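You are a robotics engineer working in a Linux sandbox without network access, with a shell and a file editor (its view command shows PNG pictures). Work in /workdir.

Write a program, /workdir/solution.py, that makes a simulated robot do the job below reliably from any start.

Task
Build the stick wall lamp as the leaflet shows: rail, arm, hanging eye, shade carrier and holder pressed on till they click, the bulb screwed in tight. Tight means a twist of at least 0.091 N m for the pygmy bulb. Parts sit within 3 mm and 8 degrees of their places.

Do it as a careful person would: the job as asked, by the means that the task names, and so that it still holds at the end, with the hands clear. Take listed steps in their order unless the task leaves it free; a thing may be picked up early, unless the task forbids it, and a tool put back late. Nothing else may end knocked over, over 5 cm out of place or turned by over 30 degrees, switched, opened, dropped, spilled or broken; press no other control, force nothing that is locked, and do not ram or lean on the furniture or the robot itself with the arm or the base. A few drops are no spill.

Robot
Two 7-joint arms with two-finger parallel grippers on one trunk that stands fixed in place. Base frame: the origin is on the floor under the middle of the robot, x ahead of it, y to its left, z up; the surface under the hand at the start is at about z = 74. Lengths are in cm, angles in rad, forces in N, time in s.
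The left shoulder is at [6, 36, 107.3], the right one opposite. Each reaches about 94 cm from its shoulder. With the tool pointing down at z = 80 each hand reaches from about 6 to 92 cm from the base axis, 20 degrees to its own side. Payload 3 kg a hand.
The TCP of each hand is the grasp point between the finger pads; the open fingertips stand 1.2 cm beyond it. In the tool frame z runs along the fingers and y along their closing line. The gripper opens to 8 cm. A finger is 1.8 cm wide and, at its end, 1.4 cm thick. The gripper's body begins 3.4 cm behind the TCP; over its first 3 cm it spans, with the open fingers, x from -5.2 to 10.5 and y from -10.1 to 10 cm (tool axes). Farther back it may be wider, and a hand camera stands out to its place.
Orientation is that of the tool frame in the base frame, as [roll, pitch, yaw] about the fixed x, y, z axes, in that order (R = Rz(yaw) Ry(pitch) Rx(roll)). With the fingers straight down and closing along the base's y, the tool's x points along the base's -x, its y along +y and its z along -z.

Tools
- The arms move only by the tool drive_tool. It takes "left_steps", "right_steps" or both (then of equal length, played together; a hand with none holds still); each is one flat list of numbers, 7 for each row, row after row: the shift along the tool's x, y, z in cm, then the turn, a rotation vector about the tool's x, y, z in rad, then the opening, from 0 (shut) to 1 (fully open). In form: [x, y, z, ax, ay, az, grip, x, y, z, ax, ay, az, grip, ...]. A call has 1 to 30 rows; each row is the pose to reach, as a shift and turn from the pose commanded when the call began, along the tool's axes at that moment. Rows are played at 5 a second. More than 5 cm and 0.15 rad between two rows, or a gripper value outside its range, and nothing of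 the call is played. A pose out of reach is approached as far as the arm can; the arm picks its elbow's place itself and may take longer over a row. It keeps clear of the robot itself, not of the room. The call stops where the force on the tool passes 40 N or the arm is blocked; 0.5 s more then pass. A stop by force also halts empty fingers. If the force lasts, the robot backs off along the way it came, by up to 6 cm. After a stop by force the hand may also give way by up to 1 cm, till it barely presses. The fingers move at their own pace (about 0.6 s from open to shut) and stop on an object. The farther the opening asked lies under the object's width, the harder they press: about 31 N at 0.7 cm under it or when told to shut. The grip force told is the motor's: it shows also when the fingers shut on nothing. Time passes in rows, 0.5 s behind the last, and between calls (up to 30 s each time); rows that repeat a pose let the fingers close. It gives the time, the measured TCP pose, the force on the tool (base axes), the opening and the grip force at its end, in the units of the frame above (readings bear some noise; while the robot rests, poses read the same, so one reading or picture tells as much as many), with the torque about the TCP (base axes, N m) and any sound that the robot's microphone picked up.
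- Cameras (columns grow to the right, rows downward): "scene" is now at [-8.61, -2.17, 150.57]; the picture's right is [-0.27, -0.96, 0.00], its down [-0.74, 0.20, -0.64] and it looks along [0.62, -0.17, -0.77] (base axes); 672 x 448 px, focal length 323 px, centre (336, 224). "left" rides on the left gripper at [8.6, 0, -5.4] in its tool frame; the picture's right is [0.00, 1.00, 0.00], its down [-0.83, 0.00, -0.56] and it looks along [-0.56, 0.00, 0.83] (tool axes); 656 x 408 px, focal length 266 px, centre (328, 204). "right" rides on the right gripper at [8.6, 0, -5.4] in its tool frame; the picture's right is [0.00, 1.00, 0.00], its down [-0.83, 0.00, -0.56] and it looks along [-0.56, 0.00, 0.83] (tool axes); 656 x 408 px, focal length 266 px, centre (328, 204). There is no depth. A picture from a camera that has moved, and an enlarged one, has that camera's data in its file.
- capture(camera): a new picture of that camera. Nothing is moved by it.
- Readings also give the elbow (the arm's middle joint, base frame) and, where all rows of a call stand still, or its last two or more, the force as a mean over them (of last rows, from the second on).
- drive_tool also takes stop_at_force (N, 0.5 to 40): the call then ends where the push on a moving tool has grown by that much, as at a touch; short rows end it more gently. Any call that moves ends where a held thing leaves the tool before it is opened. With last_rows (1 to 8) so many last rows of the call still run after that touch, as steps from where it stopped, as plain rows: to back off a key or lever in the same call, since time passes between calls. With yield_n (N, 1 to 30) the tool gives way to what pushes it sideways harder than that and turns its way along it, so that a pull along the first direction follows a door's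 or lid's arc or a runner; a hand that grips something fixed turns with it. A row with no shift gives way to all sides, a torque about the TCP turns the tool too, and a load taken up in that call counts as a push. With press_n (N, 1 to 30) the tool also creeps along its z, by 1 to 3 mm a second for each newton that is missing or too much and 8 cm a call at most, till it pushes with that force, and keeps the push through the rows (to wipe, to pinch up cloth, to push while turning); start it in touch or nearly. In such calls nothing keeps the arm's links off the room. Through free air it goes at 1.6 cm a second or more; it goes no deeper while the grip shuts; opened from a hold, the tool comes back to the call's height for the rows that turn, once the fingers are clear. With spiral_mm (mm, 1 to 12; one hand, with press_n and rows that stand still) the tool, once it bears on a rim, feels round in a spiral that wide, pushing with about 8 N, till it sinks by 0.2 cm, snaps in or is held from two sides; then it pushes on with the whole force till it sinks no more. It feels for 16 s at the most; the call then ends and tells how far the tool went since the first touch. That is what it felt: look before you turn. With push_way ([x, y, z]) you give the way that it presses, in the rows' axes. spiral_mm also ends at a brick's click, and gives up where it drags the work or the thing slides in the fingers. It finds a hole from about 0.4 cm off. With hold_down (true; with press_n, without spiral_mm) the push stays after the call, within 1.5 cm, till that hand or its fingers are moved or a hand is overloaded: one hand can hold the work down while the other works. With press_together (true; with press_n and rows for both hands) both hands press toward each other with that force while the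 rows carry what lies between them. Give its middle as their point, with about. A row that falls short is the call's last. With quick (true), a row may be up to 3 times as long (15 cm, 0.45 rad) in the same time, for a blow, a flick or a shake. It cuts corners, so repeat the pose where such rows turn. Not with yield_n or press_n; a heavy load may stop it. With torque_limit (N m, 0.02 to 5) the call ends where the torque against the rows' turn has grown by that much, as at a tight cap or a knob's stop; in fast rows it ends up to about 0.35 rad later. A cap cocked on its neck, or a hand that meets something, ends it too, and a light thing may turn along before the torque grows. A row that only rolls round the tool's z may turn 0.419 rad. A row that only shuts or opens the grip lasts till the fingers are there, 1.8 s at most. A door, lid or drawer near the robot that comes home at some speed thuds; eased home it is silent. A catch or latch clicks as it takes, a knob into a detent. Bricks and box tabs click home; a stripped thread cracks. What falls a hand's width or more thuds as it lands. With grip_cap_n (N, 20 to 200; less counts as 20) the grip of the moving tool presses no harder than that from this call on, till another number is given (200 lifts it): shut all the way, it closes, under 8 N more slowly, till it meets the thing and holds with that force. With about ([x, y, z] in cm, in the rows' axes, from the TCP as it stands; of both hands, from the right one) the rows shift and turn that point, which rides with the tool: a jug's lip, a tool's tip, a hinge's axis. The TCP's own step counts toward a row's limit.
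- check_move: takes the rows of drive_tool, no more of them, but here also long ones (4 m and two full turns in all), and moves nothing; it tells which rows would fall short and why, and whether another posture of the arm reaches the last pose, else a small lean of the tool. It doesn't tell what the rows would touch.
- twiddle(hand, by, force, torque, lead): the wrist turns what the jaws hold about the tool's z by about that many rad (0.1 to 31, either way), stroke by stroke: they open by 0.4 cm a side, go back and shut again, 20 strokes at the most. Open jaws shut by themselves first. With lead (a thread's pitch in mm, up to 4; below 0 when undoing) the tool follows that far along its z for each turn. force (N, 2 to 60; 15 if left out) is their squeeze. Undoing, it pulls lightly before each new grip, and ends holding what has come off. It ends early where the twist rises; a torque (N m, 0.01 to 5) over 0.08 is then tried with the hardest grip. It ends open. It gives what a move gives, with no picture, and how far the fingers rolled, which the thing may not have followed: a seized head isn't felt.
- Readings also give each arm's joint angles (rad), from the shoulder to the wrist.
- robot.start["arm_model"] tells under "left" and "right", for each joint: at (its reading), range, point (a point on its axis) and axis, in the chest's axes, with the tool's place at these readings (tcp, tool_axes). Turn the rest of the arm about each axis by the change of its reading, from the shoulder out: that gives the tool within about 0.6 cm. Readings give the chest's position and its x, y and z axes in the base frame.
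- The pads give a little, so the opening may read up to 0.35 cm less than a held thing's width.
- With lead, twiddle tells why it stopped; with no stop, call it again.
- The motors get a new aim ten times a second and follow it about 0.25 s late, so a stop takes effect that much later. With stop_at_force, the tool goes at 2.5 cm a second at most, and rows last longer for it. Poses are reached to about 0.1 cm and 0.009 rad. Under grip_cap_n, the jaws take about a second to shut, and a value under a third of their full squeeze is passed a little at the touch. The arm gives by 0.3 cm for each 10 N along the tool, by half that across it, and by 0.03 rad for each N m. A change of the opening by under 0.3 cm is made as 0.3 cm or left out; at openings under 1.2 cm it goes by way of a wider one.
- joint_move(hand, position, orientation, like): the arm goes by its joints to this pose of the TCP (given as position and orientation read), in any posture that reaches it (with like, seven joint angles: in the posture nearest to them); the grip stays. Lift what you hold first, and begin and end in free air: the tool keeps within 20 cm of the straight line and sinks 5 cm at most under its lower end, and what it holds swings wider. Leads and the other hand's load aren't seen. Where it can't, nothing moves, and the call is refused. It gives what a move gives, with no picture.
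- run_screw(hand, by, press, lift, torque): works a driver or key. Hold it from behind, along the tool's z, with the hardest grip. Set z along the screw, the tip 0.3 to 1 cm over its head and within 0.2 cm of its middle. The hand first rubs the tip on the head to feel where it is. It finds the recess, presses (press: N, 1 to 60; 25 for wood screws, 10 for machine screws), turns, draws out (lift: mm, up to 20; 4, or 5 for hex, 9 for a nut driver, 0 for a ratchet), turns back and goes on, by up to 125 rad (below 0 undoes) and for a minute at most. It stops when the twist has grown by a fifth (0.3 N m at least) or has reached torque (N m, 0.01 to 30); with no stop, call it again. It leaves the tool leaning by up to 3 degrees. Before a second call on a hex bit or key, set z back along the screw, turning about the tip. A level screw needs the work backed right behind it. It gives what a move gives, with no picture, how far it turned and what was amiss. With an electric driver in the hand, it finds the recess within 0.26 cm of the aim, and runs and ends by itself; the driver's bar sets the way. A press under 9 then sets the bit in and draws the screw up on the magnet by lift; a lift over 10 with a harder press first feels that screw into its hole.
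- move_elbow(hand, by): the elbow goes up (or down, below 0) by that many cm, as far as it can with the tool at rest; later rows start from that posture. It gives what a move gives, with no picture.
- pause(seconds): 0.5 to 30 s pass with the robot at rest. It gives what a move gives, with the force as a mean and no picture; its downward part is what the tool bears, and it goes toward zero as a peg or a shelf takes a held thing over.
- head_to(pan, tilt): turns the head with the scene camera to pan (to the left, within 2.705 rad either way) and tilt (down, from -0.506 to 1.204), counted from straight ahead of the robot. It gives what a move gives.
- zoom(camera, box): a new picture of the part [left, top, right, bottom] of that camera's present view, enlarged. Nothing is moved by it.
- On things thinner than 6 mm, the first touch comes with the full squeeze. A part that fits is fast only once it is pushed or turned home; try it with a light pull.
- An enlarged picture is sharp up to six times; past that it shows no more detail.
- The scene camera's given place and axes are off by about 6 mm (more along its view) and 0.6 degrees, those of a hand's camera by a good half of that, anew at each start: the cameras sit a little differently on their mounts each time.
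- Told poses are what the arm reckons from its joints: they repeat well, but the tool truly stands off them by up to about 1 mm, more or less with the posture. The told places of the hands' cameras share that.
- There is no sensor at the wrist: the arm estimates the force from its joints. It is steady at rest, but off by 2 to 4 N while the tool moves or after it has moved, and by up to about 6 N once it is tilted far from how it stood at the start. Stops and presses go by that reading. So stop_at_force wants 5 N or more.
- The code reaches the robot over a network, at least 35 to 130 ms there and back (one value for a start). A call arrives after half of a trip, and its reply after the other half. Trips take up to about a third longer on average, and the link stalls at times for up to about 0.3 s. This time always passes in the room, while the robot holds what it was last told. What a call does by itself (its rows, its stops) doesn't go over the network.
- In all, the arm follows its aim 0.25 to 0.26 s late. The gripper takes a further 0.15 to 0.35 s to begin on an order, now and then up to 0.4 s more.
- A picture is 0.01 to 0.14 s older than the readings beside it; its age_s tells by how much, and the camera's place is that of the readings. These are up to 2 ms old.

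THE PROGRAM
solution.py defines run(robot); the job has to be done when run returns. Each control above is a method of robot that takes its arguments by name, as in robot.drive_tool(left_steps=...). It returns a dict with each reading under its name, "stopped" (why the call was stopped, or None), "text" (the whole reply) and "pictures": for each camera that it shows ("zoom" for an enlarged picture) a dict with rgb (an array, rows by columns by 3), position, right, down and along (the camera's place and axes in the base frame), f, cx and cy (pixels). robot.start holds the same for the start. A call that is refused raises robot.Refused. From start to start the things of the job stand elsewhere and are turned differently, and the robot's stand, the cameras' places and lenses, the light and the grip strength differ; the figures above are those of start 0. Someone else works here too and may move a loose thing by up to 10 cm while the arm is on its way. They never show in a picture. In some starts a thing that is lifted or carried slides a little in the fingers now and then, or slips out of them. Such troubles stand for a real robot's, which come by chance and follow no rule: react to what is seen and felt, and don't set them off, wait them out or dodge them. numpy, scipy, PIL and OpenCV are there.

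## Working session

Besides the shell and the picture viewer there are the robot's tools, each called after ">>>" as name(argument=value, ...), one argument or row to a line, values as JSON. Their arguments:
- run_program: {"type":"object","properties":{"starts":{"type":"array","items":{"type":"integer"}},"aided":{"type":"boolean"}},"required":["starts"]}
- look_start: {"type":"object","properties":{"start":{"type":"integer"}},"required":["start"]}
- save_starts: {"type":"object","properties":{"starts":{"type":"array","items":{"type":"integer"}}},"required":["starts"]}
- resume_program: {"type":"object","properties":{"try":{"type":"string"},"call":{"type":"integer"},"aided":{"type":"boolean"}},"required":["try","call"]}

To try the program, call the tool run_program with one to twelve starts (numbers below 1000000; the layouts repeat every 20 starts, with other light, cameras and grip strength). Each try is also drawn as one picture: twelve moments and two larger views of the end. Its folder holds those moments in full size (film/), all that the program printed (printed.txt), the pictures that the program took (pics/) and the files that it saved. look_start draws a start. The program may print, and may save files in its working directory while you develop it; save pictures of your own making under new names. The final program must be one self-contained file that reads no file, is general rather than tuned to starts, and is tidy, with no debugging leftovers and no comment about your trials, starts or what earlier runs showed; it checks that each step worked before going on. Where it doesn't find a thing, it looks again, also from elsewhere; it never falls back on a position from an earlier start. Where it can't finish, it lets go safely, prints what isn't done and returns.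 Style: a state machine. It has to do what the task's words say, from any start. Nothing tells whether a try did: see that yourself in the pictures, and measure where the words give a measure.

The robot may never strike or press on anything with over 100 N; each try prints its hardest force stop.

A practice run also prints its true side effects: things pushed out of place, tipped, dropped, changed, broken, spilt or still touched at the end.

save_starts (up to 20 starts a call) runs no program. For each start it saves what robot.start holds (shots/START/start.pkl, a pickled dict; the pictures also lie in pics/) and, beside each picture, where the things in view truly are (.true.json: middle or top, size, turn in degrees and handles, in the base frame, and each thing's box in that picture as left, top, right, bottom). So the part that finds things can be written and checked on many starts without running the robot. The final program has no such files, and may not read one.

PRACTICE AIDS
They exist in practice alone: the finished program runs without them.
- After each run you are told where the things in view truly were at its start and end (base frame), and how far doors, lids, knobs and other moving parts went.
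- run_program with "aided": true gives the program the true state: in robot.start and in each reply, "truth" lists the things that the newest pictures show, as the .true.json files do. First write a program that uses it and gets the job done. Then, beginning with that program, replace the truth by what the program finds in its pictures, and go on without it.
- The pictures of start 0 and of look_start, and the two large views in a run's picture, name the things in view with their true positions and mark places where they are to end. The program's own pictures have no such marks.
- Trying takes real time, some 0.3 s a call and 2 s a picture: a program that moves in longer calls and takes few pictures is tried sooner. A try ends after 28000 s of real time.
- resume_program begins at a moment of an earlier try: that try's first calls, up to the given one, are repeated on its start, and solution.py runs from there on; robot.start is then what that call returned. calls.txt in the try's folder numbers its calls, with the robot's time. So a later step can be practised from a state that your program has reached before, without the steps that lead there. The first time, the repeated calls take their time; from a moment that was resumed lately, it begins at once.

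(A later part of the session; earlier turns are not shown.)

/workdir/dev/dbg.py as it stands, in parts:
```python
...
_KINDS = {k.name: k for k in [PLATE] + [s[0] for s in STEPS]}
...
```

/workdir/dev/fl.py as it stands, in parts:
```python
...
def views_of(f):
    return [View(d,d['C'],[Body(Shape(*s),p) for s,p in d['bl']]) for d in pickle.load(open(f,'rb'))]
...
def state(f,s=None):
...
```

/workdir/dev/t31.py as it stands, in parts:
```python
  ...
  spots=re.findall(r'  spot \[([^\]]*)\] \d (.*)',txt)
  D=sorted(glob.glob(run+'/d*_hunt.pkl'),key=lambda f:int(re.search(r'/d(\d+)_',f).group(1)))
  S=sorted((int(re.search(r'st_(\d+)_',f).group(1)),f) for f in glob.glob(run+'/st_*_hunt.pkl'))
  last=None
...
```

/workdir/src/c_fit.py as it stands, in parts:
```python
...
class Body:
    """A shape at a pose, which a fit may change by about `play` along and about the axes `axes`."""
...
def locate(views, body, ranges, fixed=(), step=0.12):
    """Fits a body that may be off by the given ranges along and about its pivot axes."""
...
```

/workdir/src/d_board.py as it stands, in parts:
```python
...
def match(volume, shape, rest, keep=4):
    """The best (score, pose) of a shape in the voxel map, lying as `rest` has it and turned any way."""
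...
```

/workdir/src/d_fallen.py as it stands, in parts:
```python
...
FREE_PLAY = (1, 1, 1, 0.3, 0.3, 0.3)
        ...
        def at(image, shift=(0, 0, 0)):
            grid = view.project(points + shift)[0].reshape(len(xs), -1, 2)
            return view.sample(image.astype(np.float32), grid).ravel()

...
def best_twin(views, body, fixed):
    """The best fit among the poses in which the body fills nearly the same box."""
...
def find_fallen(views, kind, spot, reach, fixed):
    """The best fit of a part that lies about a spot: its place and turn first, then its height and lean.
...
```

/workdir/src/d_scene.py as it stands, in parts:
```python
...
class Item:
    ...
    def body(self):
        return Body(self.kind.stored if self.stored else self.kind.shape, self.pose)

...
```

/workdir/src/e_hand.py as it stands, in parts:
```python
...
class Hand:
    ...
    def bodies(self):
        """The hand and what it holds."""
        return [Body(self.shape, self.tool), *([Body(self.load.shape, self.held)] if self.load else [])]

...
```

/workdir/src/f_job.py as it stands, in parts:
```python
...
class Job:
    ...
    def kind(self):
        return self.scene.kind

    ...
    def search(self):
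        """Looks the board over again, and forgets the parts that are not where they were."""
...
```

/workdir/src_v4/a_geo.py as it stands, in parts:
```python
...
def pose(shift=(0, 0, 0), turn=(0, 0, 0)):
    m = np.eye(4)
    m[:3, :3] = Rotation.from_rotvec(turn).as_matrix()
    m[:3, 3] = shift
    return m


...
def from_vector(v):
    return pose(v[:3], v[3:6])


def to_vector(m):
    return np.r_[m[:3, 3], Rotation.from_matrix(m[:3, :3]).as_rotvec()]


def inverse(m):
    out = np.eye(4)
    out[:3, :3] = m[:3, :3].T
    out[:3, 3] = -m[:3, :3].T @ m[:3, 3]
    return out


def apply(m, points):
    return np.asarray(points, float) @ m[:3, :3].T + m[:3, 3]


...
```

```bash
cd /workdir && cat src/c_fit.py; cat dev/fl.py; cat dev/build.py
```

```text
# ---------------------------------------------------------------------------- fitting shapes to pictures

CHANCE = 0.3        # the share of a shape's edges that may match where it is not
SURE = 0.36         # the share from which it counts as seen
CLEAR = 0.5         # the share from which there is no need to look farther


class View:
    """A picture with the pose of its camera, and the solids that may block the sight."""

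    def __init__(self, picture, camera, blockers=()):
        self.rgb = np.asarray(picture["rgb"], np.float32)[..., :3]
        self.f, self.centre = picture["f"], np.array([picture["cx"], picture["cy"]], float)
        self.size = np.array(self.rgb.shape[1::-1])
        self.camera, self.blockers = camera, list(blockers)
        self.play = (0,) * 6
        self._maps = {}

    def project(self, points):
        """Pixel coordinates and depths."""
        q = (points - self.camera[:3, 3]) @ self.camera[:3, :3]
        depth = np.maximum(q[..., 2], 1e-3)
        return self.centre + self.f * q[..., :2] / depth[..., None], depth

    def cast(self, pixels, z=0.0):
        """Where the rays through these pixels meet a level plane."""
        rays = np.c_[(pixels - self.centre) / self.f, np.ones(len(pixels))] @ self.camera[:3, :3].T
        return self.camera[:3, 3] + rays * ((z - self.camera[2, 3]) / np.minimum(rays[:, 2:], -1e-3))

    def shows(self, pixels, margin=3):
        return ((pixels > margin) & (pixels < self.size - margin)).all(-1)

    @staticmethod
    def sample(image, pixels):
        grid = (pixels.reshape(len(pixels), -1, 2) - 0.5).astype(np.float32)
        out = cv2.remap(image, grid, None, cv2.INTER_LINEAR, borderMode=cv2.BORDER_REPLICATE)
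        return out.reshape(pixels.shape[:-1] + image.shape[2:])

    def covered(self, solids, margin):
        """Where convex solids show in the picture."""
        mask = np.zeros(self.rgb.shape[:2], np.uint8)
        for corners in solids:
            pixels, depth = self.project(corners)
            if depth.min() > 1:
                cv2.fillConvexPoly(mask, cv2.convexHull(pixels.astype(np.int32)), 1)
        return cv2.dilate(mask, np.ones((2 * margin + 1,) * 2)) > 0

    def green(self):
        """Where the picture has the colour of the board."""
        r, g, b = np.moveaxis(np.log(cv2.GaussianBlur(self.rgb, (0, 0), 0.7) + 5), -1, 0)
        return (g - r > 0.08) & (g - b > 0.15) & (g - b < 0.6)

    def edge_maps(self, slack):
        """For twelve directions, how clear an edge lies within slack pixels of each pixel."""
        slack = max(1, round(slack))
        if slack not in self._maps:
            blur = max(1.0, 0.3 * slack)
            image = cv2.GaussianBlur(self.rgb, (0, 0), blur)
            gain = (blur + 1.0) / 8 / (image.mean(2, keepdims=True) + 25)
            gx, gy = (cv2.Sobel(image, cv2.CV_32F, *d) * gain for d in ((1, 0), (0, 1)))
            xx, xy, yy = (gx * gx).mean(2), (gx * gy).mean(2), (gy * gy).mean(2)
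            disc = cv2.getStructuringElement(cv2.MORPH_ELLIPSE, (2 * slack + 1,) * 2)
            maps = []
            for t in np.arange(12) * PI / 12:
                c, s = np.float32(np.cos(t)), np.float32(np.sin(t))
                across = c * c * xx + 2 * c * s * xy + s * s * yy
                clear = (across / (xx + yy + 1e-9)) ** 4 * across / (across + 0.06 ** 2)
                maps.append(cv2.GaussianBlur(cv2.dilate(clear, disc), (0, 0), 0.5 * slack))
            self._maps[slack] = np.array(maps)
        return self._maps[slack]


@dataclass(eq=False)
class Body:
    """A shape at a pose, which a fit may change by about `play` along and about the axes `axes`."""
    shape: Shape
    pose: np.ndarray
    play: tuple = (0, 0, 0, 0, 0, 0)
    axes: np.ndarray = None
    support: float = 0.0
    seen: float = 0.0

    @property
    def evidence(self):
        return (self.support - CHANCE) * self.seen

    def near(self, points, distance):
        return self.shape.nearest(apply(inverse(self.pose), points), distance) < distance

    def pivot(self):
        return self.pose @ pose(self.shape.middle) if self.axes is None else self.axes


def visible_edges(view, body, others):
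    """Edge points of a body in a view: places, pixels, normals, pixels per cm and lengths."""
    eye = view.camera[:3, 3]
    shape = body.shape
    index = shape.outline(apply(inverse(body.pose), eye))
    points = apply(body.pose, shape.at[index])
    keep = view.shows(view.project(points)[0]) & (points[:, 2] > -0.02)
    for other in (body, *others, *view.blockers):
        back = inverse(other.pose)
        keep[keep] = ~other.shape.hides(apply(back, points[keep]), apply(back, eye))
    index, points = index[keep], points[keep]
    pixels, depth = view.project(points)
    run = (view.project(points + 0.01 * shape.along[index] @ body.pose[:3, :3].T)[0] - pixels) / 0.01
    scale = view.f / depth
    length = shape.length[index] * np.linalg.norm(run, axis=1) / scale
    return points, pixels, unit(run[:, ::-1] * (1, -1)), scale, length


def nearest_edges(view, pixels, normals, reach):
    """Offset in pixels and clearness of the best edge along each normal."""
    steps = np.arange(-np.ceil(reach) - 4, np.ceil(reach) + 4.1, 0.5)
    sideways = (normals[:, ::-1] * (1, -1))[:, None, None] * np.linspace(-2, 2, 3)[:, None]
    patch = view.sample(view.rgb, (pixels[:, None] + normals[:, None] * steps[:, None])[:, :, None] + sideways)
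    profile = patch.mean(2)
    slope = np.sqrt((ndimage.gaussian_filter1d(profile, 2.0, axis=1, order=1) ** 2).mean(2)) * 2
    contrast = 2 * slope / (profile.mean(2) + 25)
    clear = contrast ** 2 / (contrast ** 2 + 0.05 ** 2)
    peak = (slope >= np.roll(slope, 1, 1)) & (slope > np.roll(slope, -1, 1)) & (np.abs(steps) <= reach)
    merit = peak * clear * contrast ** 0.3 * np.exp(-(steps / reach) ** 2)
    rows, k = np.arange(len(pixels)), merit.argmax(1).clip(1, len(steps) - 2)
    before, at, after = (slope[rows, k + d] for d in (-1, 0, 1))
    offset = steps[k] + (0.25 * (before - after) / np.minimum(before - 2 * at + after, -1e-6)).clip(-0.5, 0.5)
    return offset, clear[rows, k] * peak[rows, k]


def refine(views, bodies, fixed=(), reaches=(0.15, 0.1, 0.06, 0.05)):
    """Moves the bodies, and the cameras if they have play, till the edges match the pictures."""
    play = np.concatenate([item.play for item in (*bodies, *views)]).astype(float)
    free = play > 0
    total = np.zeros(len(play))
    for reach in reaches:
        rows, misses, weights, owners, lengths, slack = [], [], [], [], [], []
        for (v, view), (b, body) in itertools.product(enumerate(views), enumerate(bodies)):
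            others = [o for o in (*bodies, *fixed) if o is not body]
            points, pixels, normals, scale, length = visible_edges(view, body, others)
            if not len(points):
                continue
            offset, clear = nearest_edges(view, pixels, normals, max(1.5, reach * np.median(scale)))
            lever = np.c_[normals, -((pixels - view.centre) / view.f * normals).sum(1)] @ view.camera[:3, :3].T
            row = np.zeros((len(points), len(play)))
            for column, axes, sign in ((b, body.pivot(), 1), (len(bodies) + v, view.camera, -1)):
                local = lever @ axes[:3, :3]
                row[:, 6 * column:6 * column + 6] = sign * np.c_[local, np.cross(apply(inverse(axes), points), local)]
            rows.append(row[:, free])
            misses.append(offset / scale)
            weights.append(clear)
            lengths.append(length)
            slack.append(np.maximum(0.04, 0.8 / scale))
            owners.append(np.full(len(points), b))
        if not rows:
            break
        rows, misses, weights, owners, lengths, slack = map(
            np.concatenate, (rows, misses, weights, owners, lengths, slack))
        step, left = np.zeros(len(play)), misses
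        for _ in range(5):
            w = weights * lengths / 0.03 ** 2 / (1 + (left / (0.35 * reach)) ** 2)
            step[free] = np.linalg.solve(rows.T @ (rows * w[:, None]) + np.diag(play[free] ** -2.0),
                                         rows.T @ (w * misses) - total[free] / play[free] ** 2)
            left = misses - rows @ step[free]
        total += step
        for b, body in enumerate(bodies):
            axes = body.pivot()
            body.pose = axes @ from_vector(step[6 * b:6 * b + 6]) @ inverse(axes) @ body.pose
            mine = owners == b
            body.seen = lengths[mine].sum()
            body.support = (weights * lengths * np.exp(-(left / slack) ** 2))[mine].sum() / max(body.seen, 1.0)
        for v, view in enumerate(views, len(bodies)):
            view.camera = view.camera @ from_vector(step[6 * v:6 * v + 6])


def search(views, body, moves, slack, fixed=(), keep=3):
    """The best distinct (score, pose) among moves (vectors in the body's pivot axes) by their edges."""
    axes = body.pivot()
    turns = Rotation.from_rotvec(moves[:, 3:]).as_matrix()
    score, least = np.zeros(len(moves)), 0.0
    for view in views:
        points, _, normals, scale, length = visible_edges(view, body, fixed)
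        if len(points) < 5:
            continue
        pick = np.searchsorted(np.cumsum(length), (np.arange(200) + 0.5) / 200 * length.sum())
        maps = view.edge_maps(slack * np.median(scale))
        way = np.round(np.arctan2(normals[pick, 1], normals[pick, 0]) / PI * 12).astype(int) % 12
        local = apply(inverse(axes), points[pick]) @ turns.transpose(0, 2, 1) + moves[:, None, :3]
        pixels = view.project(apply(axes, local))[0]
        u, v = np.moveaxis(pixels.clip(0, view.size - 1).astype(int), -1, 0)
        score += np.where(view.shows(pixels, 0), maps[way, v, u], 0.2).mean(1) * length.sum()
        least += CHANCE * length.sum()
    metric = moves * np.r_[1, 1, 1, [np.linalg.norm(body.shape.high - body.shape.low) / 3] * 3]
    found = []
    while len(found) < keep and score.max() > 0:
        best = score.argmax()
        found.append((score[best] - least, axes @ from_vector(moves[best]) @ inverse(axes) @ body.pose))
        score[np.linalg.norm(metric - metric[best], axis=1) < 2.5 * slack] = 0
    return found


def locate(views, body, ranges, fixed=(), step=0.12):
    """Fits a body that may be off by the given ranges along and about its pivot axes."""
    radius = np.linalg.norm(body.shape.high - body.shape.low) / 2
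    while True:
        grids = [span(r, step if k < 3 else step / radius * 1.5) for k, r in enumerate(ranges)]
        if np.prod([len(g) for g in grids]) < 12000:
            break
        step *= 1.15
    starts = search(views, body, lattice(*grids), 0.6 * step, fixed) or [(0, body.pose)]
    trials = [Body(body.shape, start, body.play, body.axes) for _, start in starts]
    for trial in trials:
        refine(views, [trial], fixed, (1.3 * step, 0.12, 0.08, 0.05))
    enough = 0.6 * max(trial.seen for trial in trials)
    return max(trials, key=lambda trial: trial.support * min(trial.seen, enough))


exec(open('/workdir/dev/tl.py').read())
_d=open('/workdir/dev/dbg.py').read()
import pickle
exec(_d[_d.index('_KINDS ='):_d.index('_TRUE =')])
def log(*a): print(*a)
def views_of(f):
    return [View(d,d['C'],[Body(Shape(*s),p) for s,p in d['bl']]) for d in pickle.load(open(f,'rb'))]
def meta(run):
    _U.seen={}
    return _U(open(glob.glob(run+'/meta.pkl')[0],'rb')).load()
def show(*a): pass
def dump(*a): pass
def picture_of(*a): pass
class _L:
    def __init__(s,st): s.readings=st
def state(f,s=None):
    import re
    s=int(re.search(r'start(\d+)',f).group(1)) if s is None else s
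    st=pickle.load(open('/workdir/shots/%d/start.pkl'%(s%20),'rb')); l=_L(st)
    H=[Hand(l,x,None) for x in ('left','right')]; H[0].partner,H[1].partner=H[1],H[0]
    _U.seen={}; _U.hands=H
    d=_U(open(f,'rb')).load(); job=Job.__new__(Job); job.__dict__.update(d['job']); job.hands=H; job.link=l
    for h,v in zip(H,d['hands']):
        h.__dict__.update(v); h.scene=job.scene
        st[h.side+'_position']=h.aim[:3,3]; st[h.side+'_orientation']=Rotation.from_matrix(h.aim[:3,:3]).as_euler('xyz'); st[h.side+'_finger_gap']=max(h.opening,job.plan.pick.grasp.width if h.load else 0)
    return job

def replay(f):
    """A job whose link serves the pictures that the run took after this state."""
    import re,json,os
    from PIL import Image
    job=state(f); run=os.path.dirname(f); n=int(re.search(r'st_(\d+)_',f).group(1))
    calls=[l.split() for l in open(run+'/calls.txt') if l[0].isdigit()]
    shots=[int(c[0]) for c in calls if c[-1] in('zoom','capture')]
    files=sorted(glob.glob(run+'/pics/*.png'),key=lambda p:int(os.path.basename(p).split('_')[0]))
    files=[p for p in files if not os.path.basename(p).startswith('000')]
    if len(files)!=len(shots): raise KeyError((len(files),len(shots)))
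    todo=[p for c,p in zip(shots,files) if c>n]
    def pic(p): return dict(json.load(open(p[:-3]+'json')),rgb=np.array(Image.open(p).convert('RGB')))
    def look_at(points):
        P=[pic(todo.pop(0)) for _ in range(2)]; H=(job.worker,job.worker.partner)
        for h,p in zip(H,P):
            t=camera_pose(p)@inverse(h.mount); st=job.link.readings
            st[h.side+'_position']=t[:3,3]; st[h.side+'_orientation']=Rotation.from_matrix(t[:3,:3]).as_euler('xyz')
        return tuple(h.view(p) for h,p in zip(H,P))
    job.look_at=look_at
    return job

def pic_of(run,n):
    import json
    from PIL import Image
    p=glob.glob('/workdir/runs/%s/pics/%03d_*.png'%(run,n))[0]
    return dict(json.load(open(p[:-3]+'json')),rgb=np.array(Image.open(p).convert('RGB')))
def serve(job,run,*ns):
    """look_at gives these pictures of another run."""
    def look_at(points):
        P=[pic_of(run,n) for n in ns]; H=(job.worker,job.worker.partner)
        for h,p in zip(H,P):
            t=camera_pose(p)@inverse(h.mount); st=job.link.readings
            st[h.side+'_position']=t[:3,3]; st[h.side+'_orientation']=Rotation.from_matrix(t[:3,:3]).as_euler('xyz')
        return tuple(h.view(p) for h,p in zip(H,P))
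    job.look_at=look_at; look_at(None)

def survey_of(run):
    """A job that has done its survey on the pictures of a run."""
    import re,os
    s=int(re.search(r'start(\d+)',run).group(1))
    st=pickle.load(open('/workdir/shots/%d/start.pkl'%(s%20),'rb'))
    names=sorted(os.path.basename(p) for p in glob.glob('/workdir/runs/%s/pics/*.png'%run))
    Q={c:[int(n[:3]) for n in names if c in n and n[:3]!='000' and n[3]=='_'] for c in ('scene','left','right')}
    class R:
        start=st
        class Refused(Exception): pass
        def capture(self,camera): return {'pictures':{camera:pic_of(run,Q[camera].pop(0))}}
    job=Job(R())
    for h in job.hands:
        def look(*a,h=h):
            t=camera_pose(pic_of(run,Q[h.side][0]))@inverse(h.mount); r=job.link.readings
            r[h.side+'_position']=t[:3,3]; r[h.side+'_orientation']=Rotation.from_matrix(t[:3,:3]).as_euler('xyz'); return True
        def park(h=h):
            t=h.board@h.parking; r=job.link.readings
            r[h.side+'_position']=t[:3,3]; r[h.side+'_orientation']=Rotation.from_matrix(t[:3,:3]).as_euler('xyz')
        h.look_down_on=look; h.park=park
    job.survey(); return job
import os,sys,glob,base64,zlib
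src='\n\n\n'.join(open(f).read().strip('\n') for f in sorted(glob.glob('/workdir/src/[a-z]_*.py')))
dbg=open('/workdir/dev/dbg.py').read()
for a in sys.argv[1:]:
    if a.endswith('.pkl'): dbg=dbg.replace('RESUME = None','RESUME = %r'%base64.b64encode(zlib.compress(open(a,'rb').read()))).replace('START = None','START = %r'%base64.b64encode(open(os.path.dirname(a)+'/start_info.pkl','rb').read()))
    elif a.endswith('.py'): dbg+=open(a).read()
open('/workdir/solution.py','w').write(src+dbg)
```

```bash
cd /workdir && awk '/===== arm 200/,/===== arm 668/' runs/046_start47/printed.txt | cut -c1-220 | head -80; ls runs/046_start47 | head -80
```

```text
===== arm 200.6
plan left c0.3 lean 0.00 sw 0.97 w 1.82 at [0.  0.  9.8] -> left c0.2 lean 0.00 sw 0.97 w 1.82 at [0.  0.  9.8] 
sight [-0.022  0.001  0.013  0.     0.    -0.002] 0.77/56
at [ 0.034  0.043 -2.009 -0.002  0.    -0.001] False 8.600000000000001
FORCED slide arm 2.0
gap 0.94 for 1.82
Setback: the fingers did not close on the arm
calib left 4 [44.594 -1.984 75.852 -0.    -0.    -1.573] [ 0.076 -0.273 -0.418 -0.002  0.003  0.004] 1.0449410711050555
calib right 4 [44.543 -2.051 75.984 -0.001 -0.    -1.575] [ 0.325  0.004  0.165  0.004 -0.     0.   ] 0.8131144020581987
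search: lamp [ 0.012  2.015 -0.001 -0.    -0.001 -0.002] 0.61
   hanging eye 0.72/86 [ 0.004 -0.     0.023  0.     0.    -0.006]
   shade carrier 0.66/366 [ 0.006 -0.003 -0.     0.     0.     0.   ]
   bulb 0.60/128 [-0.001 -0.002  0.001  0.     0.     0.053]
   holder 0.59/241 [-0.002 -0.001  0.005  0.     0.    -0.   ]
   shade 0.44/1006 [ 0.017 -0.006 -0.008  0.     0.     0.013]
===== arm 273.3
hunt arm [-29.015   5.996  -0.012] [[-34.4, 8.8, 0.0], [-29.0, 6.0, -0.0], [-27.6, 11.6, 0.0], [-32.8, 14.8, 0.0], [-39.6, 11.2, -1.9], [-29.2, 5.6, 0.0]]
  spot [-34.4   8.8   0. ] 4 (array([-37.278,  10.806,   0.299,   1.541,   0.311,  -0.315]), '0.28/186')
  spot [-29.015   5.996  -0.   ] 4 (array([-28.91 ,   5.98 ,   0.001,  -0.012,   0.008,   3.116]), '0.61/148')
  closer [-29.006   6.023   0.008   0.001  -0.002  -3.137] 0.69/255
===== arm 419.1
plan left c0.6 lean 0.15 sw 0.97 w 1.82 at [0.  0.  9.8] -> left c0.4 lean 0.15 sw 0.97 w 1.82 at [0.  0.  9.8] 
sight [ 0.015 -0.031 -0.001 -0.     0.     0.006] 0.79/46
at [ 0.052  0.017 -0.03   0.001 -0.002  0.   ] False 8.473252402404027
gap 1.81 for 1.82
   stopped stopped in row 7 (left hand): the held thing left the tool; the commanded pose is now the measured one
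Setback: the arm slipped out of the left hand
calib left 4 [44.581 -1.958 75.819 -0.     0.    -1.573] [ 0.1   -0.275 -0.389 -0.002  0.003  0.004] 0.9737276731314229
calib right 4 [44.557 -2.058 75.996 -0.001 -0.001 -1.575] [ 0.327  0.012  0.143  0.004 -0.001  0.001] 0.8174027374258311
search: lamp [ 0.019  2.011  0.001 -0.     0.    -0.002] 0.61
   hanging eye 0.71/86 [-0.001  0.001  0.007  0.     0.     0.007]
   shade carrier 0.65/382 [-0.     0.004  0.001  0.     0.     0.001]
   bulb 0.58/128 [-0.004  0.008  0.004  0.     0.    -0.035]
   holder 0.59/216 [-0.003 -0.001  0.006  0.     0.    -0.002]
   shade 0.44/1014 [-0.003  0.005 -0.001  0.     0.    -0.003]
===== arm 496.5
hunt arm [-29.04    6.05    5.227] [[-28.8, 11.6, 0.0], [-29.0, 6.0, 0.0], [-34.0, 8.4, 0.0], [-33.2, 15.2, -1.9], [-39.6, 9.6, -1.9], [-24.4, 15.2, -1.9]]
  spot [-28.8  11.6   0. ] 4 (array([-28.996,   7.241,  -0.008,   0.07 ,   0.072,  -1.545]), '0.35/147')
  closer [-28.942   7.213  -0.036   0.068  -0.071   1.584] 0.35/283
  spot [-29.04   6.05   0.  ] 4 (array([-28.962,   6.021,  12.302,   3.139,   0.03 ,   0.002]), '0.62/155')
  closer [-28.976   6.034  12.314   3.14    0.033   0.003] 0.63/264
===== arm 668.8
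calls.txt
d1107_hunt.pkl
d231_hunt.pkl
d252_hunt.pkl
d356_hunt.pkl
d398_hunt.pkl
d872_hunt.pkl
film
film.png
o01_rail.jpg
o02_rail.jpg
o03_inspect.jpg
o04_brace.jpg
o05_brace.jpg
o06_brace.jpg
o07_brace.jpg
o08_inspect.jpg
o09_brace.jpg
o10_brace.jpg
o11_inspect.jpg
o12_arm.jpg
o13_hunt.jpg
o14_arm.jpg
o15_hunt.jpg
o16_hunt.jpg
o17_arm.jpg
o18_over.jpg
o19_over.jpg
o20_arm.jpg
o21_arm.jpg
o22_arm.jpg
o23_arm.jpg
o24_arm.jpg
o25_arm.jpg
o26_arm.jpg
o27_arm.jpg
o28_arm.jpg
o29_arm.jpg
o30_arm.jpg
o31_arm.jpg
o32_arm.jpg
o33_arm.jpg
o34_arm.jpg
o35_arm.jpg
o36_arm.jpg
o37_arm.jpg
o38_arm.jpg
o39_arm.jpg
o40_arm.jpg
o41_hunt.jpg
o42_arm.jpg
o43_over.jpg
o44_over.jpg
o45_arm.jpg
o46_inspect.jpg
o47_hanging_eye.jpg
o48_hanging_eye.jpg
o49_inspect.jpg
o50_shade_carrier.jpg
o51_shade_carrier.jpg
o52_inspect.jpg
o53_holder.jpg
o54_hunt.jpg
o55_holder.jpg
o56_holder.jpg
o57_holder.jpg
o58_holder.jpg
o59_holder.jpg
o60_holder.jpg
o61_inspect.jpg
o62_bulb.jpg
o63_bulb.jpg
o64_bulb.jpg
o65_bulb.jpg
o66_inspect.jpg
o67_shade.jpg
o68_shade.jpg
o69_shade.jpg
o70_shade.jpg
o71_inspect.jpg
```

```bash
cd /workdir && cat dev/t37.py | head -40; cat dev/t35.py | head -40; ls runs/046_start47 | grep -v jpg | tail -n +8 | head -150 | tr '\n' ' '; grep -n "def dump" -A8 dev/dbg.py
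```

```text
exec(open('/workdir/dev/fl.py').read())
job=survey_of(sys.argv[1])
print([(i.kind.name,to_vector(i.pose)[[0,1,5]].round(2)) for i in job.scene.items])
vol=carve(job.views)
for s,at in match(vol,EYE.stored,flat(0,0,0),keep=10): print('%.2f'%s,to_vector(at)[[0,1,5]])
put([np.repeat((vol[:,:,k].T[::-1,:,None]*255).astype(np.uint8),3,2).repeat(4,0).repeat(4,1) for k in (0,2)],'a.png')
exec(open('/workdir/dev/fl.py').read())
job=state('runs/042_start16/st_139_1_hunt.pkl'); kind=job.kind
print(kind.shape.radius, kind.stored.radius)
for d,sp in ((162,(-6.005,3.203,0.601)),(289,(-4.4,4.8,.6)),(331,(-15.2,2.8,0))):
    t=time.time(); V=views_of('runs/042_start16/d%d_hunt.pkl'%d)
    fit=find_fallen(V,kind,np.array(sp),max(3,.7*kind.shape.radius),job.scene.bodies())
    print(d,fit and (to_vector(fit.pose).round(2),fit.pose[2,:3].round(2),'%.2f/%.0f'%(fit.support,fit.seen)),'%.0fs'%(time.time()-t))
film film.png p1086_odd.png p208_odd.png p333_odd.png p851_odd.png pics printed.txt solution.py st_000_0_survey.pkl st_044_0_approach.pkl st_054_0_pick.pkl st_058_0_carry.pkl st_063_0_align.pkl st_067_0_insert.pkl st_068_0_press.pkl st_072_0_release.pkl st_077_1_approach.pkl st_087_1_pick.pkl st_091_1_carry.pkl st_096_1_align.pkl st_1002_5_carry.pkl st_1009_5_align.pkl st_100_1_align.pkl st_1013_5_insert.pkl st_1016_5_press.pkl st_1018_5_release.pkl st_1023_6_approach.pkl st_1034_6_pick.pkl st_1037_6_recover.pkl st_1040_6_search.pkl st_104_1_align.pkl st_1086_6_approach.pkl st_1086_6_hunt.pkl st_108_1_insert.pkl st_109_1_release.pkl st_111_2_review.pkl st_1127_6_approach.pkl st_1137_6_pick.pkl st_1141_6_carry.pkl st_1148_6_align.pkl st_1152_6_align.pkl st_1156_6_insert.pkl st_1158_6_press.pkl st_1162_6_align.pkl st_1167_6_align.pkl st_1171_6_align.pkl st_1175_6_insert.pkl st_1177_6_press.pkl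 st_1179_6_release.pkl st_117_2_approach.pkl st_1184_7_approach.pkl st_1196_7_pick.pkl st_1200_7_carry.pkl st_1207_7_align.pkl st_1211_7_align.pkl st_1215_7_align.pkl st_1219_7_insert.pkl st_1220_7_release.pkl st_1225_8_steady.pkl st_1242_8_tighten.pkl st_1259_8_approach.pkl st_1269_8_pick.pkl st_126_2_pick.pkl st_1273_8_carry.pkl st_1280_8_align.pkl st_1285_8_align.pkl st_1289_8_insert.pkl st_1291_8_align.pkl st_1296_8_insert.pkl st_1297_8_release.pkl st_1302_9_review.pkl st_130_2_carry.pkl st_1311_9_straighten.pkl st_1324_9_review.pkl st_1332_9_finish.pkl st_135_2_align.pkl st_139_2_insert.pkl st_140_2_release.pkl st_142_3_review.pkl st_148_3_approach.pkl st_158_3_pick.pkl st_161_3_recover.pkl st_163_3_search.pkl st_208_3_approach.pkl st_208_3_hunt.pkl st_273_3_approach.pkl st_283_3_pick.pkl st_287_3_recover.pkl st_288_3_search.pkl st_333_3_approach.pkl st_333_3_hunt.pkl st_418_3_approach.pkl st_426_3_pick.pkl st_430_3_hand_over.pkl st_456_3_carry.pkl st_464_3_align.pkl st_468_3_insert.pkl st_469_3_press.pkl st_474_3_align.pkl st_479_3_insert.pkl st_480_3_press.pkl st_486_3_align.pkl st_491_3_insert.pkl st_492_3_press.pkl st_498_3_align.pkl st_503_3_insert.pkl st_504_3_press.pkl st_511_3_align.pkl st_516_3_insert.pkl st_517_3_press.pkl st_524_3_align.pkl st_529_3_insert.pkl st_530_3_press.pkl st_537_3_align.pkl st_542_3_insert.pkl st_543_3_press.pkl st_549_3_align.pkl st_549_3_recover.pkl st_553_3_search.pkl st_575_3_carry.pkl st_582_3_align.pkl st_586_3_insert.pkl st_587_3_press.pkl st_593_3_align.pkl st_598_3_insert.pkl st_599_3_press.pkl st_605_3_align.pkl st_610_3_insert.pkl st_611_3_press.pkl st_617_3_align.pkl st_622_3_insert.pkl st_623_3_press.pkl st_629_3_align.pkl st_634_3_insert.pkl st_635_3_press.pkl st_641_3_align.pkl st_646_3_insert.pkl st_647_3_press.pkl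 st_653_3_align.pkl st_658_3_insert.pkl st_659_3_press.pkl st_666_3_align.pkl st_666_3_recover.pkl st_670_3_search.pkl st_692_3_carry.pkl st_699_3_align.pkl st_703_3_align.pkl st_707_3_insert.pkl st_708_3_press.pkl 7:def dump(n, views): pickle.dump([dict(rgb=v.rgb.astype(np.uint8), f=v.f, cx=v.centre[0], cy=v.centre[1], C=v.camera, bl=[(b.shape.source, b.pose) for b in v.blockers]) for v in views], open('d%03d_%s.pkl' % (_CALLS[0], n), 'wb'))
8-def log(*a): print(*a)
9-def picture_of(n, a): cv2.imwrite('p%03d_%s.png' % (_CALLS[0], n), cv2.resize((a.T[::-1].clip(0, 1) ** .5 * 255).astype(np.uint8), None, fx=3, fy=3))
10-def describe(p):
11-    d = lambda h: h and '%s c%.1f lean %.2f sw %.2f w %.2f at %s' % (h.hand.side, h.cost, np.arccos(min(1, -h.tool[2, 2])), h.hand.swing(h.tool), h.grasp.width, h.grasp.pose[:3, 3].round(1))
12-    return '%s -> %s %s' % (d(p.pick), d(p.seat), '' if p.meeting is None else to_vector(p.meeting).round(1))
13-def _overlay(view, bodies):
14-    im = np.ascontiguousarray(view.rgb.astype(np.uint8))
15-    for b in bodies:
```

```bash
cd /workdir && cat > dev/t38.py <<'E'
exec(open('/workdir/dev/fl.py').read())
job=state('runs/046_start47/st_333_3_hunt.pkl'); kind=job.kind; B=job.scene.bodies()
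V=views_of('runs/046_start47/d398_hunt.pkl')
fit=find_fallen(V,kind,np.array((-29.04,6.05,0)),max(3,.7*kind.shape.radius),B)
d=lambda f:(to_vector(f.pose).round(2),'%.2f/%.0f'%(f.support,f.seen))
print(d(fit))
print('old',d(best_twin(V,fit,B)))
def best_twin2(views, body, fixed):
    shape = body.shape
    size, middle = shape.high - shape.low, pose(shape.middle)
    trials = [Body(shape, body.pose @ middle @ pose(turn=turn.as_rotvec()) @ inverse(middle), FREE_PLAY)
              for turn in Rotation.create_group("O") if np.abs(np.abs(turn.apply(size)) - size).max() < 0.2]
    r=[locate(views, trial, (*0.06 * size, 0, 0, 0), fixed) for trial in trials]
    for t in r: print('  ',d(t))
    return max(r, key=lambda trial: trial.evidence)
t=time.time();print('new',d(best_twin2(V,fit,B)),time.time()-t)
E
python3 dev/t38.py
```

```text
(array([-28.95,   6.  ,   0.01,  -0.  ,  -0.  ,   0.02]), '0.66/137')
old (array([-28.96,   6.02,  11.72,  -0.03,   3.14,  -0.  ]), '0.62/146')
   (array([-28.96,   6.01,  11.46,   3.14,   0.03,   0.  ]), '0.62/142')
   (array([-28.96,   6.01,  11.43,  -0.03,   3.14,  -0.  ]), '0.62/142')
   (array([-28.95,   6.01,   0.01,   0.  ,  -0.  ,  -3.12]), '0.65/131')
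   (array([-28.95,   6.01,   0.01,  -0.  ,  -0.  ,   0.02]), '0.65/131')
new (array([-28.95,   6.01,   0.01,   0.  ,  -0.  ,  -3.12]), '0.65/131') 2.8781449794769287
```

View /workdir/runs/046_start47/o16_hunt.jpg

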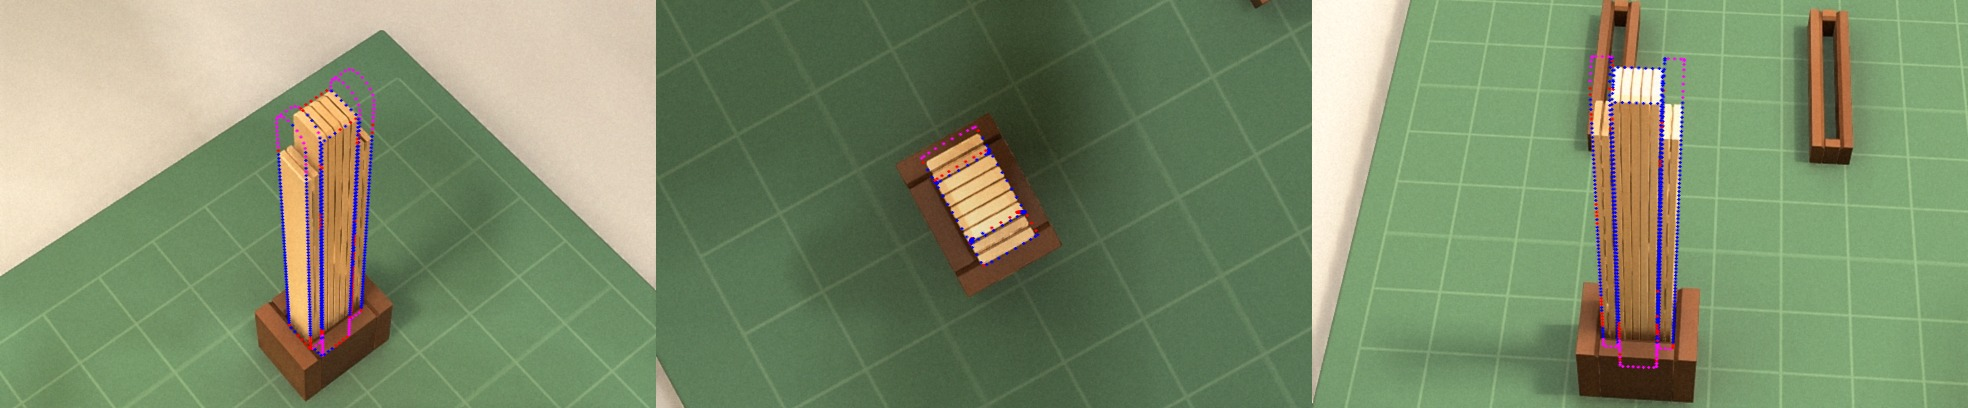

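```bash
cd /workdir && grep -ln "best_twin\|fallen.pkl" dev/*.py; for f in $(grep -ln "fallen.pkl" dev/t*.py); do echo "# $f"; cat $f; done | head -90; ls runs/*/d*_hunt.pkl | wc -l; nproc
```

```text
dev/final_1.py
dev/t23.py
dev/t24.py
dev/t38.py
# dev/t23.py
exec(open('/workdir/dev/fl.py').read())
out=[]
rng=np.random.default_rng(0)
for s in (21,22,23,24,25,26):
    run='/workdir/runs/028_start%d'%s
    M,now,B=meta(run)
    for c,t,p in M:
        kind=[k for n,k in _KINDS.items() if t['name'].endswith(n)][0]
        V=views_of(run+'/d%03d_near.pkl'%c)
        spot=np.r_[p[:2],0.6*(abs(p[0])<10.6 and abs(p[1]-2)<5.5)]
        fit=find_fallen(V,kind,spot,1.0,[]); fit=best_twin(V,fit,[])
        if np.linalg.norm(apply(fit.pose,kind.shape.middle)-p)<.5: out.append((s,kind.name,fit.pose,B))
pickle.dump(out,open('/workdir/dev/fallen.pkl','wb')); print(len(out))
# dev/t24.py
import sys; args=sys.argv[1:]; sys.argv=['x','no']
exec(open('/workdir/dev/t21.py').read())
STEP={'rail':0,'brace':1,'arm':3,'hanging eye':4,'shade carrier':5,'holder':6,'bulb':7,'shade':8}
def attempt(s,name,at,B,step=None):
    sc,H,it=world(s,B,step or STEP[name],at); t0=time.time(); k=it.kind
    if k is SHADE and at[2,2]<-.5: it.pose=at=at@pose((0,0,11.39),PI*X)
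    if distance_to(apply(at,k.shape.at),sc.bodies(it),1)<-0.12: return None
    G=fitting_grasps(it); q=seats(H,it,G); p=picks(H,it,G); D=direct_plans(p,q)
    tag='%d %-13s at %s up %s '%(s,name,apply(at,k.shape.middle).round(1),at[2,:3].round(1))
    if D: return tag+'direct '+desc(D[0].pick)+' | '+desc(D[0].seat)
    p=picks(H,it,other_grasps(it)+G); R=next(relay_plans(p,q,k.shape),None)
    if R: return tag+'relay %d %s w%.1f | %s meet %s %.0fs'%(len(p),desc(R.pick),R.pick.grasp.width,desc(R.seat),apply(R.meeting,k.shape.middle).round(0),time.time()-t0)
    return tag+'NONE picks %d (%s) seats %d (%s) %.0fs'%(len(p),set(x.hand.side for x in p),len(q),set(x.hand.side for x in q),time.time()-t0)
F=pickle.load(open('/workdir/dev/fallen.pkl','rb'))
if args[0]=='real':
    for s,name,at,B in F:
        r=attempt(s,name,at,B)
        if r: print(r)
else:
    rng=np.random.default_rng(int(args[1]))
    for name in args[2:] or STEP:
        k=_KINDS[name]
        for up in k.rests:
            for n in range(int(args[0])):
                s,_,_,B=F[rng.integers(len(F))]
                while True:
                    rest=aligning(up,Z)@pose(-k.shape.middle); rest=raised(rest,-apply(rest,np.vstack(k.shape.corners))[:,2].min())
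                    x=rng.uniform(11,33)*(1 if STEP[name]>4 else -1)
                    r=attempt(s,name,flat(x,rng.uniform(-12,11),0,rng.uniform(0,7))@rest,B)
                    if r: break
                print(r)
340
2
```

```bash
cd /workdir && cat > dev/t39.py <<'E'
exec(open('/workdir/dev/fl.py').read())
import re,os
for run in sorted(glob.glob('runs/0[34]*')):
    D=sorted(glob.glob(run+'/d*_hunt.pkl'),key=lambda p:int(re.search(r'/d(\d+)_',p).group(1)))
    if not D: continue
    L=open(run+'/printed.txt').read().splitlines(); k=-1
    for l in L:
        if l.startswith('hunt '): name=l[5:l.index('[')].strip()
        if l.startswith('  spot'): k+=1
        m=re.match(r'  closer \[(.*)\] ([\d.]+)/',l)
        if m and name in sys.argv[1:] and float(m.group(2))>.48 and k<len(D):
            kind=_KINDS[name]; at=from_vector(np.array(m.group(1).split(),float)); V=views_of(D[k])
            n=int(re.search(r'/d(\d+)_',D[k]).group(1))
            S=[p for p in glob.glob(run+'/st_*_hunt.pkl') if int(re.search(r'st_(\d+)_',p).group(1))<n]
            try: B=state(max(S,key=lambda p:int(re.search(r'st_(\d+)_',p).group(1)))).scene.bodies()
            except Exception as e: B=[]
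            shape=kind.shape; size,middle=shape.high-shape.low,pose(shape.middle)
            T=[Body(shape, at @ middle @ pose(turn=turn.as_rotvec()) @ inverse(middle), FREE_PLAY) for turn in Rotation.create_group("O") if np.abs(np.abs(turn.apply(size)) - size).max() < 0.2]
            R=[locate(V,t,(*0.06*size,0,0,0),B) for t in T]
            print(run[5:],name,at[2,:3].round(1),m.group(2),' '.join('%s%.3f/%.0f=%.0f'%('+' if r.pose[:3,2]@at[:3,2]>.5 else '-',r.support,r.seen,r.evidence) for r in R[:8]),flush=True)
E
timeout 550 python3 dev/t39.py arm rail
```

```text
036_start0 arm [ 0.  -0.5 -0.9] 0.49 -0.613/121=38 -0.613/121=38 +0.623/123=40 +0.625/122=40
036_start1 rail [0. 0. 1.] 0.72 -0.702/156=63 -0.700/156=63 +0.613/176=55 +0.684/176=67 -0.500/157=31 -0.505/155=32 -0.492/155=30 -0.483/156=29
036_start1 rail [0. 0. 1.] 0.76 -0.726/145=62 -0.723/145=61 +0.633/164=55 +0.700/164=66 -0.462/139=23 -0.503/126=26 -0.465/134=22 -0.415/151=17
036_start1 rail [0. 0. 1.] 0.70 -0.688/145=56 -0.685/145=56 +0.601/164=49 +0.657/164=59 -0.472/149=26 -0.492/146=28 -0.485/146=27 -0.457/150=24
036_start1 rail [0. 0. 1.] 0.75 -0.715/145=60 -0.709/145=59 +0.622/164=53 +0.706/166=67 -0.481/149=27 -0.459/147=23 -0.454/148=23 -0.461/150=24
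036_start3 arm [-0.  0.  1.] 0.69 -0.581/141=40 -0.580/141=39 +0.635/148=49 +0.635/148=49
036_start3 arm [ 0. -1.  0.] 0.65 -0.611/276=86 -0.611/276=86 +0.655/277=99 +0.655/277=99
036_start4 rail [-0.  0.  1.] 0.69 -0.705/146=59 -0.682/148=56 +0.597/167=50 +0.682/165=63 -0.504/150=31 -0.491/147=28 -0.482/148=27 -0.486/149=28
036_start5 rail [-0.  0.  1.] 0.71 -0.750/120=54 -0.744/120=53 +0.628/138=45 +0.732/137=59 -0.578/118=33 -0.576/116=32 -0.568/117=31 -0.546/117=29
036_start5 rail [0. 0. 1.] 0.82 -0.809/147=75 -0.803/147=74 +0.701/167=67 +0.790/166=81 -0.532/134=31 -0.544/134=33 -0.530/134=31 -0.504/134=27
036_start5 rail [0. 0. 1.] 0.61 -0.651/148=52 -0.651/146=51 +0.577/166=46 +0.635/168=56 -0.498/152=30 -0.505/147=30 -0.491/147=28 -0.483/152=28
037_start31 rail [-0.  0.  1.] 0.81 -0.816/156=81 -0.803/158=80 +0.707/177=72 +0.792/175=86 -0.494/130=25 -0.458/154=24 -0.451/155=23 -0.514/136=29
037_start31 rail [0. 0. 1.] 0.77 -0.773/139=66 -0.773/138=65 +0.670/155=57 +0.760/157=72 -0.564/110=29 -0.553/132=33 -0.545/129=32 -0.531/110=26
038_start31 rail [0. 0. 1.] 0.81 -0.809/128=65 -0.808/128=65 +0.694/145=57 +0.786/145=71 -0.570/133=36 -0.581/133=37 -0.563/133=35 -0.549/134=33
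040_start0 arm [ 0. -0.  1.] 0.71 -0.588/134=39 -0.586/139=40 +0.636/145=49 +0.636/145=49
040_start1 arm [-0.  0.  1.] 0.63 -0.507/154=32 -0.505/136=28 +0.565/146=39 +0.565/146=39
040_start2 arm [ 0. -0. -1.] 0.52 -0.570/129=35 -0.570/129=35 +0.492/118=23 +0.492/118=23
040_start2 arm [ 0.  0. -1.] 0.67 -0.541/177=43 -0.541/177=43 +0.610/181=56 +0.610/181=56
040_start3 arm [ 0. -0.  1.] 0.74 -0.622/135=43 -0.620/125=40 +0.680/135=51 +0.680/135=51
040_start4 rail [-0.  0.  1.] 0.67 -0.683/122=47 -0.691/128=50 +0.587/144=41 +0.651/146=51 -0.480/130=23 -0.491/130=25 -0.494/133=26 -0.463/129=21
041_start6 rail [-0.1  1.   0.3] 0.67 -0.632/116=39 -0.634/116=39 +0.587/125=36 +0.683/124=48 -0.579/116=32 -0.508/128=27 -0.485/128=24 -0.558/116=30
041_start6 rail [ 0.   1.  -0.2] 0.76 -0.711/121=50 -0.706/122=50 +0.694/117=46 +0.765/123=57 -0.643/120=41 -0.566/135=36 -0.533/135=32 -0.641/121=41
041_start7 arm [ 1. -0.  0.] 0.63 -0.503/338=69 -0.503/338=69 +0.549/336=84 +0.549/336=84
041_start8 arm [-0. -0.  1.] 0.70 -0.610/139=43 -0.610/139=43 +0.652/146=51 +0.652/146=51
041_start9 rail [0. 0. 1.] 0.78 -0.784/144=70 -0.785/144=70 +0.693/163=64 +0.762/164=76 -0.511/147=31 -0.519/155=34 -0.515/156=33 -0.500/150=30
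041_start9 arm [-0.  0.  1.] 0.71 -0.643/139=48 -0.642/142=48 +0.669/130=48 +0.669/130=48
042_start15 rail [0. 0. 1.] 0.81 -0.824/145=76 -0.819/145=75 +0.721/164=69 +0.798/166=82 -0.537/135=32 -0.543/134=33 -0.525/134=30 -0.514/136=29
042_start17 arm [ 0. -0.  1.] 0.62 -0.590/150=43 -0.591/150=44 +0.638/160=54 +0.638/160=54
046_start47 arm [-0.  0.  1.] 0.69 -0.556/122=31 -0.556/122=31 +0.612/131=41 +0.612/131=41
046_start47 arm [ 0.  0. -1.] 0.63 -0.653/131=46 -0.653/131=46 +0.590/130=38 +0.616/147=46
046_start47 arm [-0.  0. -1.] 0.64 -0.544/177=43 -0.544/177=43 +0.607/184=56 +0.607/184=56
046_start56 arm [0. 0. 1.] 0.51 -0.443/122=17 -0.441/134=19 +0.498/131=26 +0.498/131=26
```

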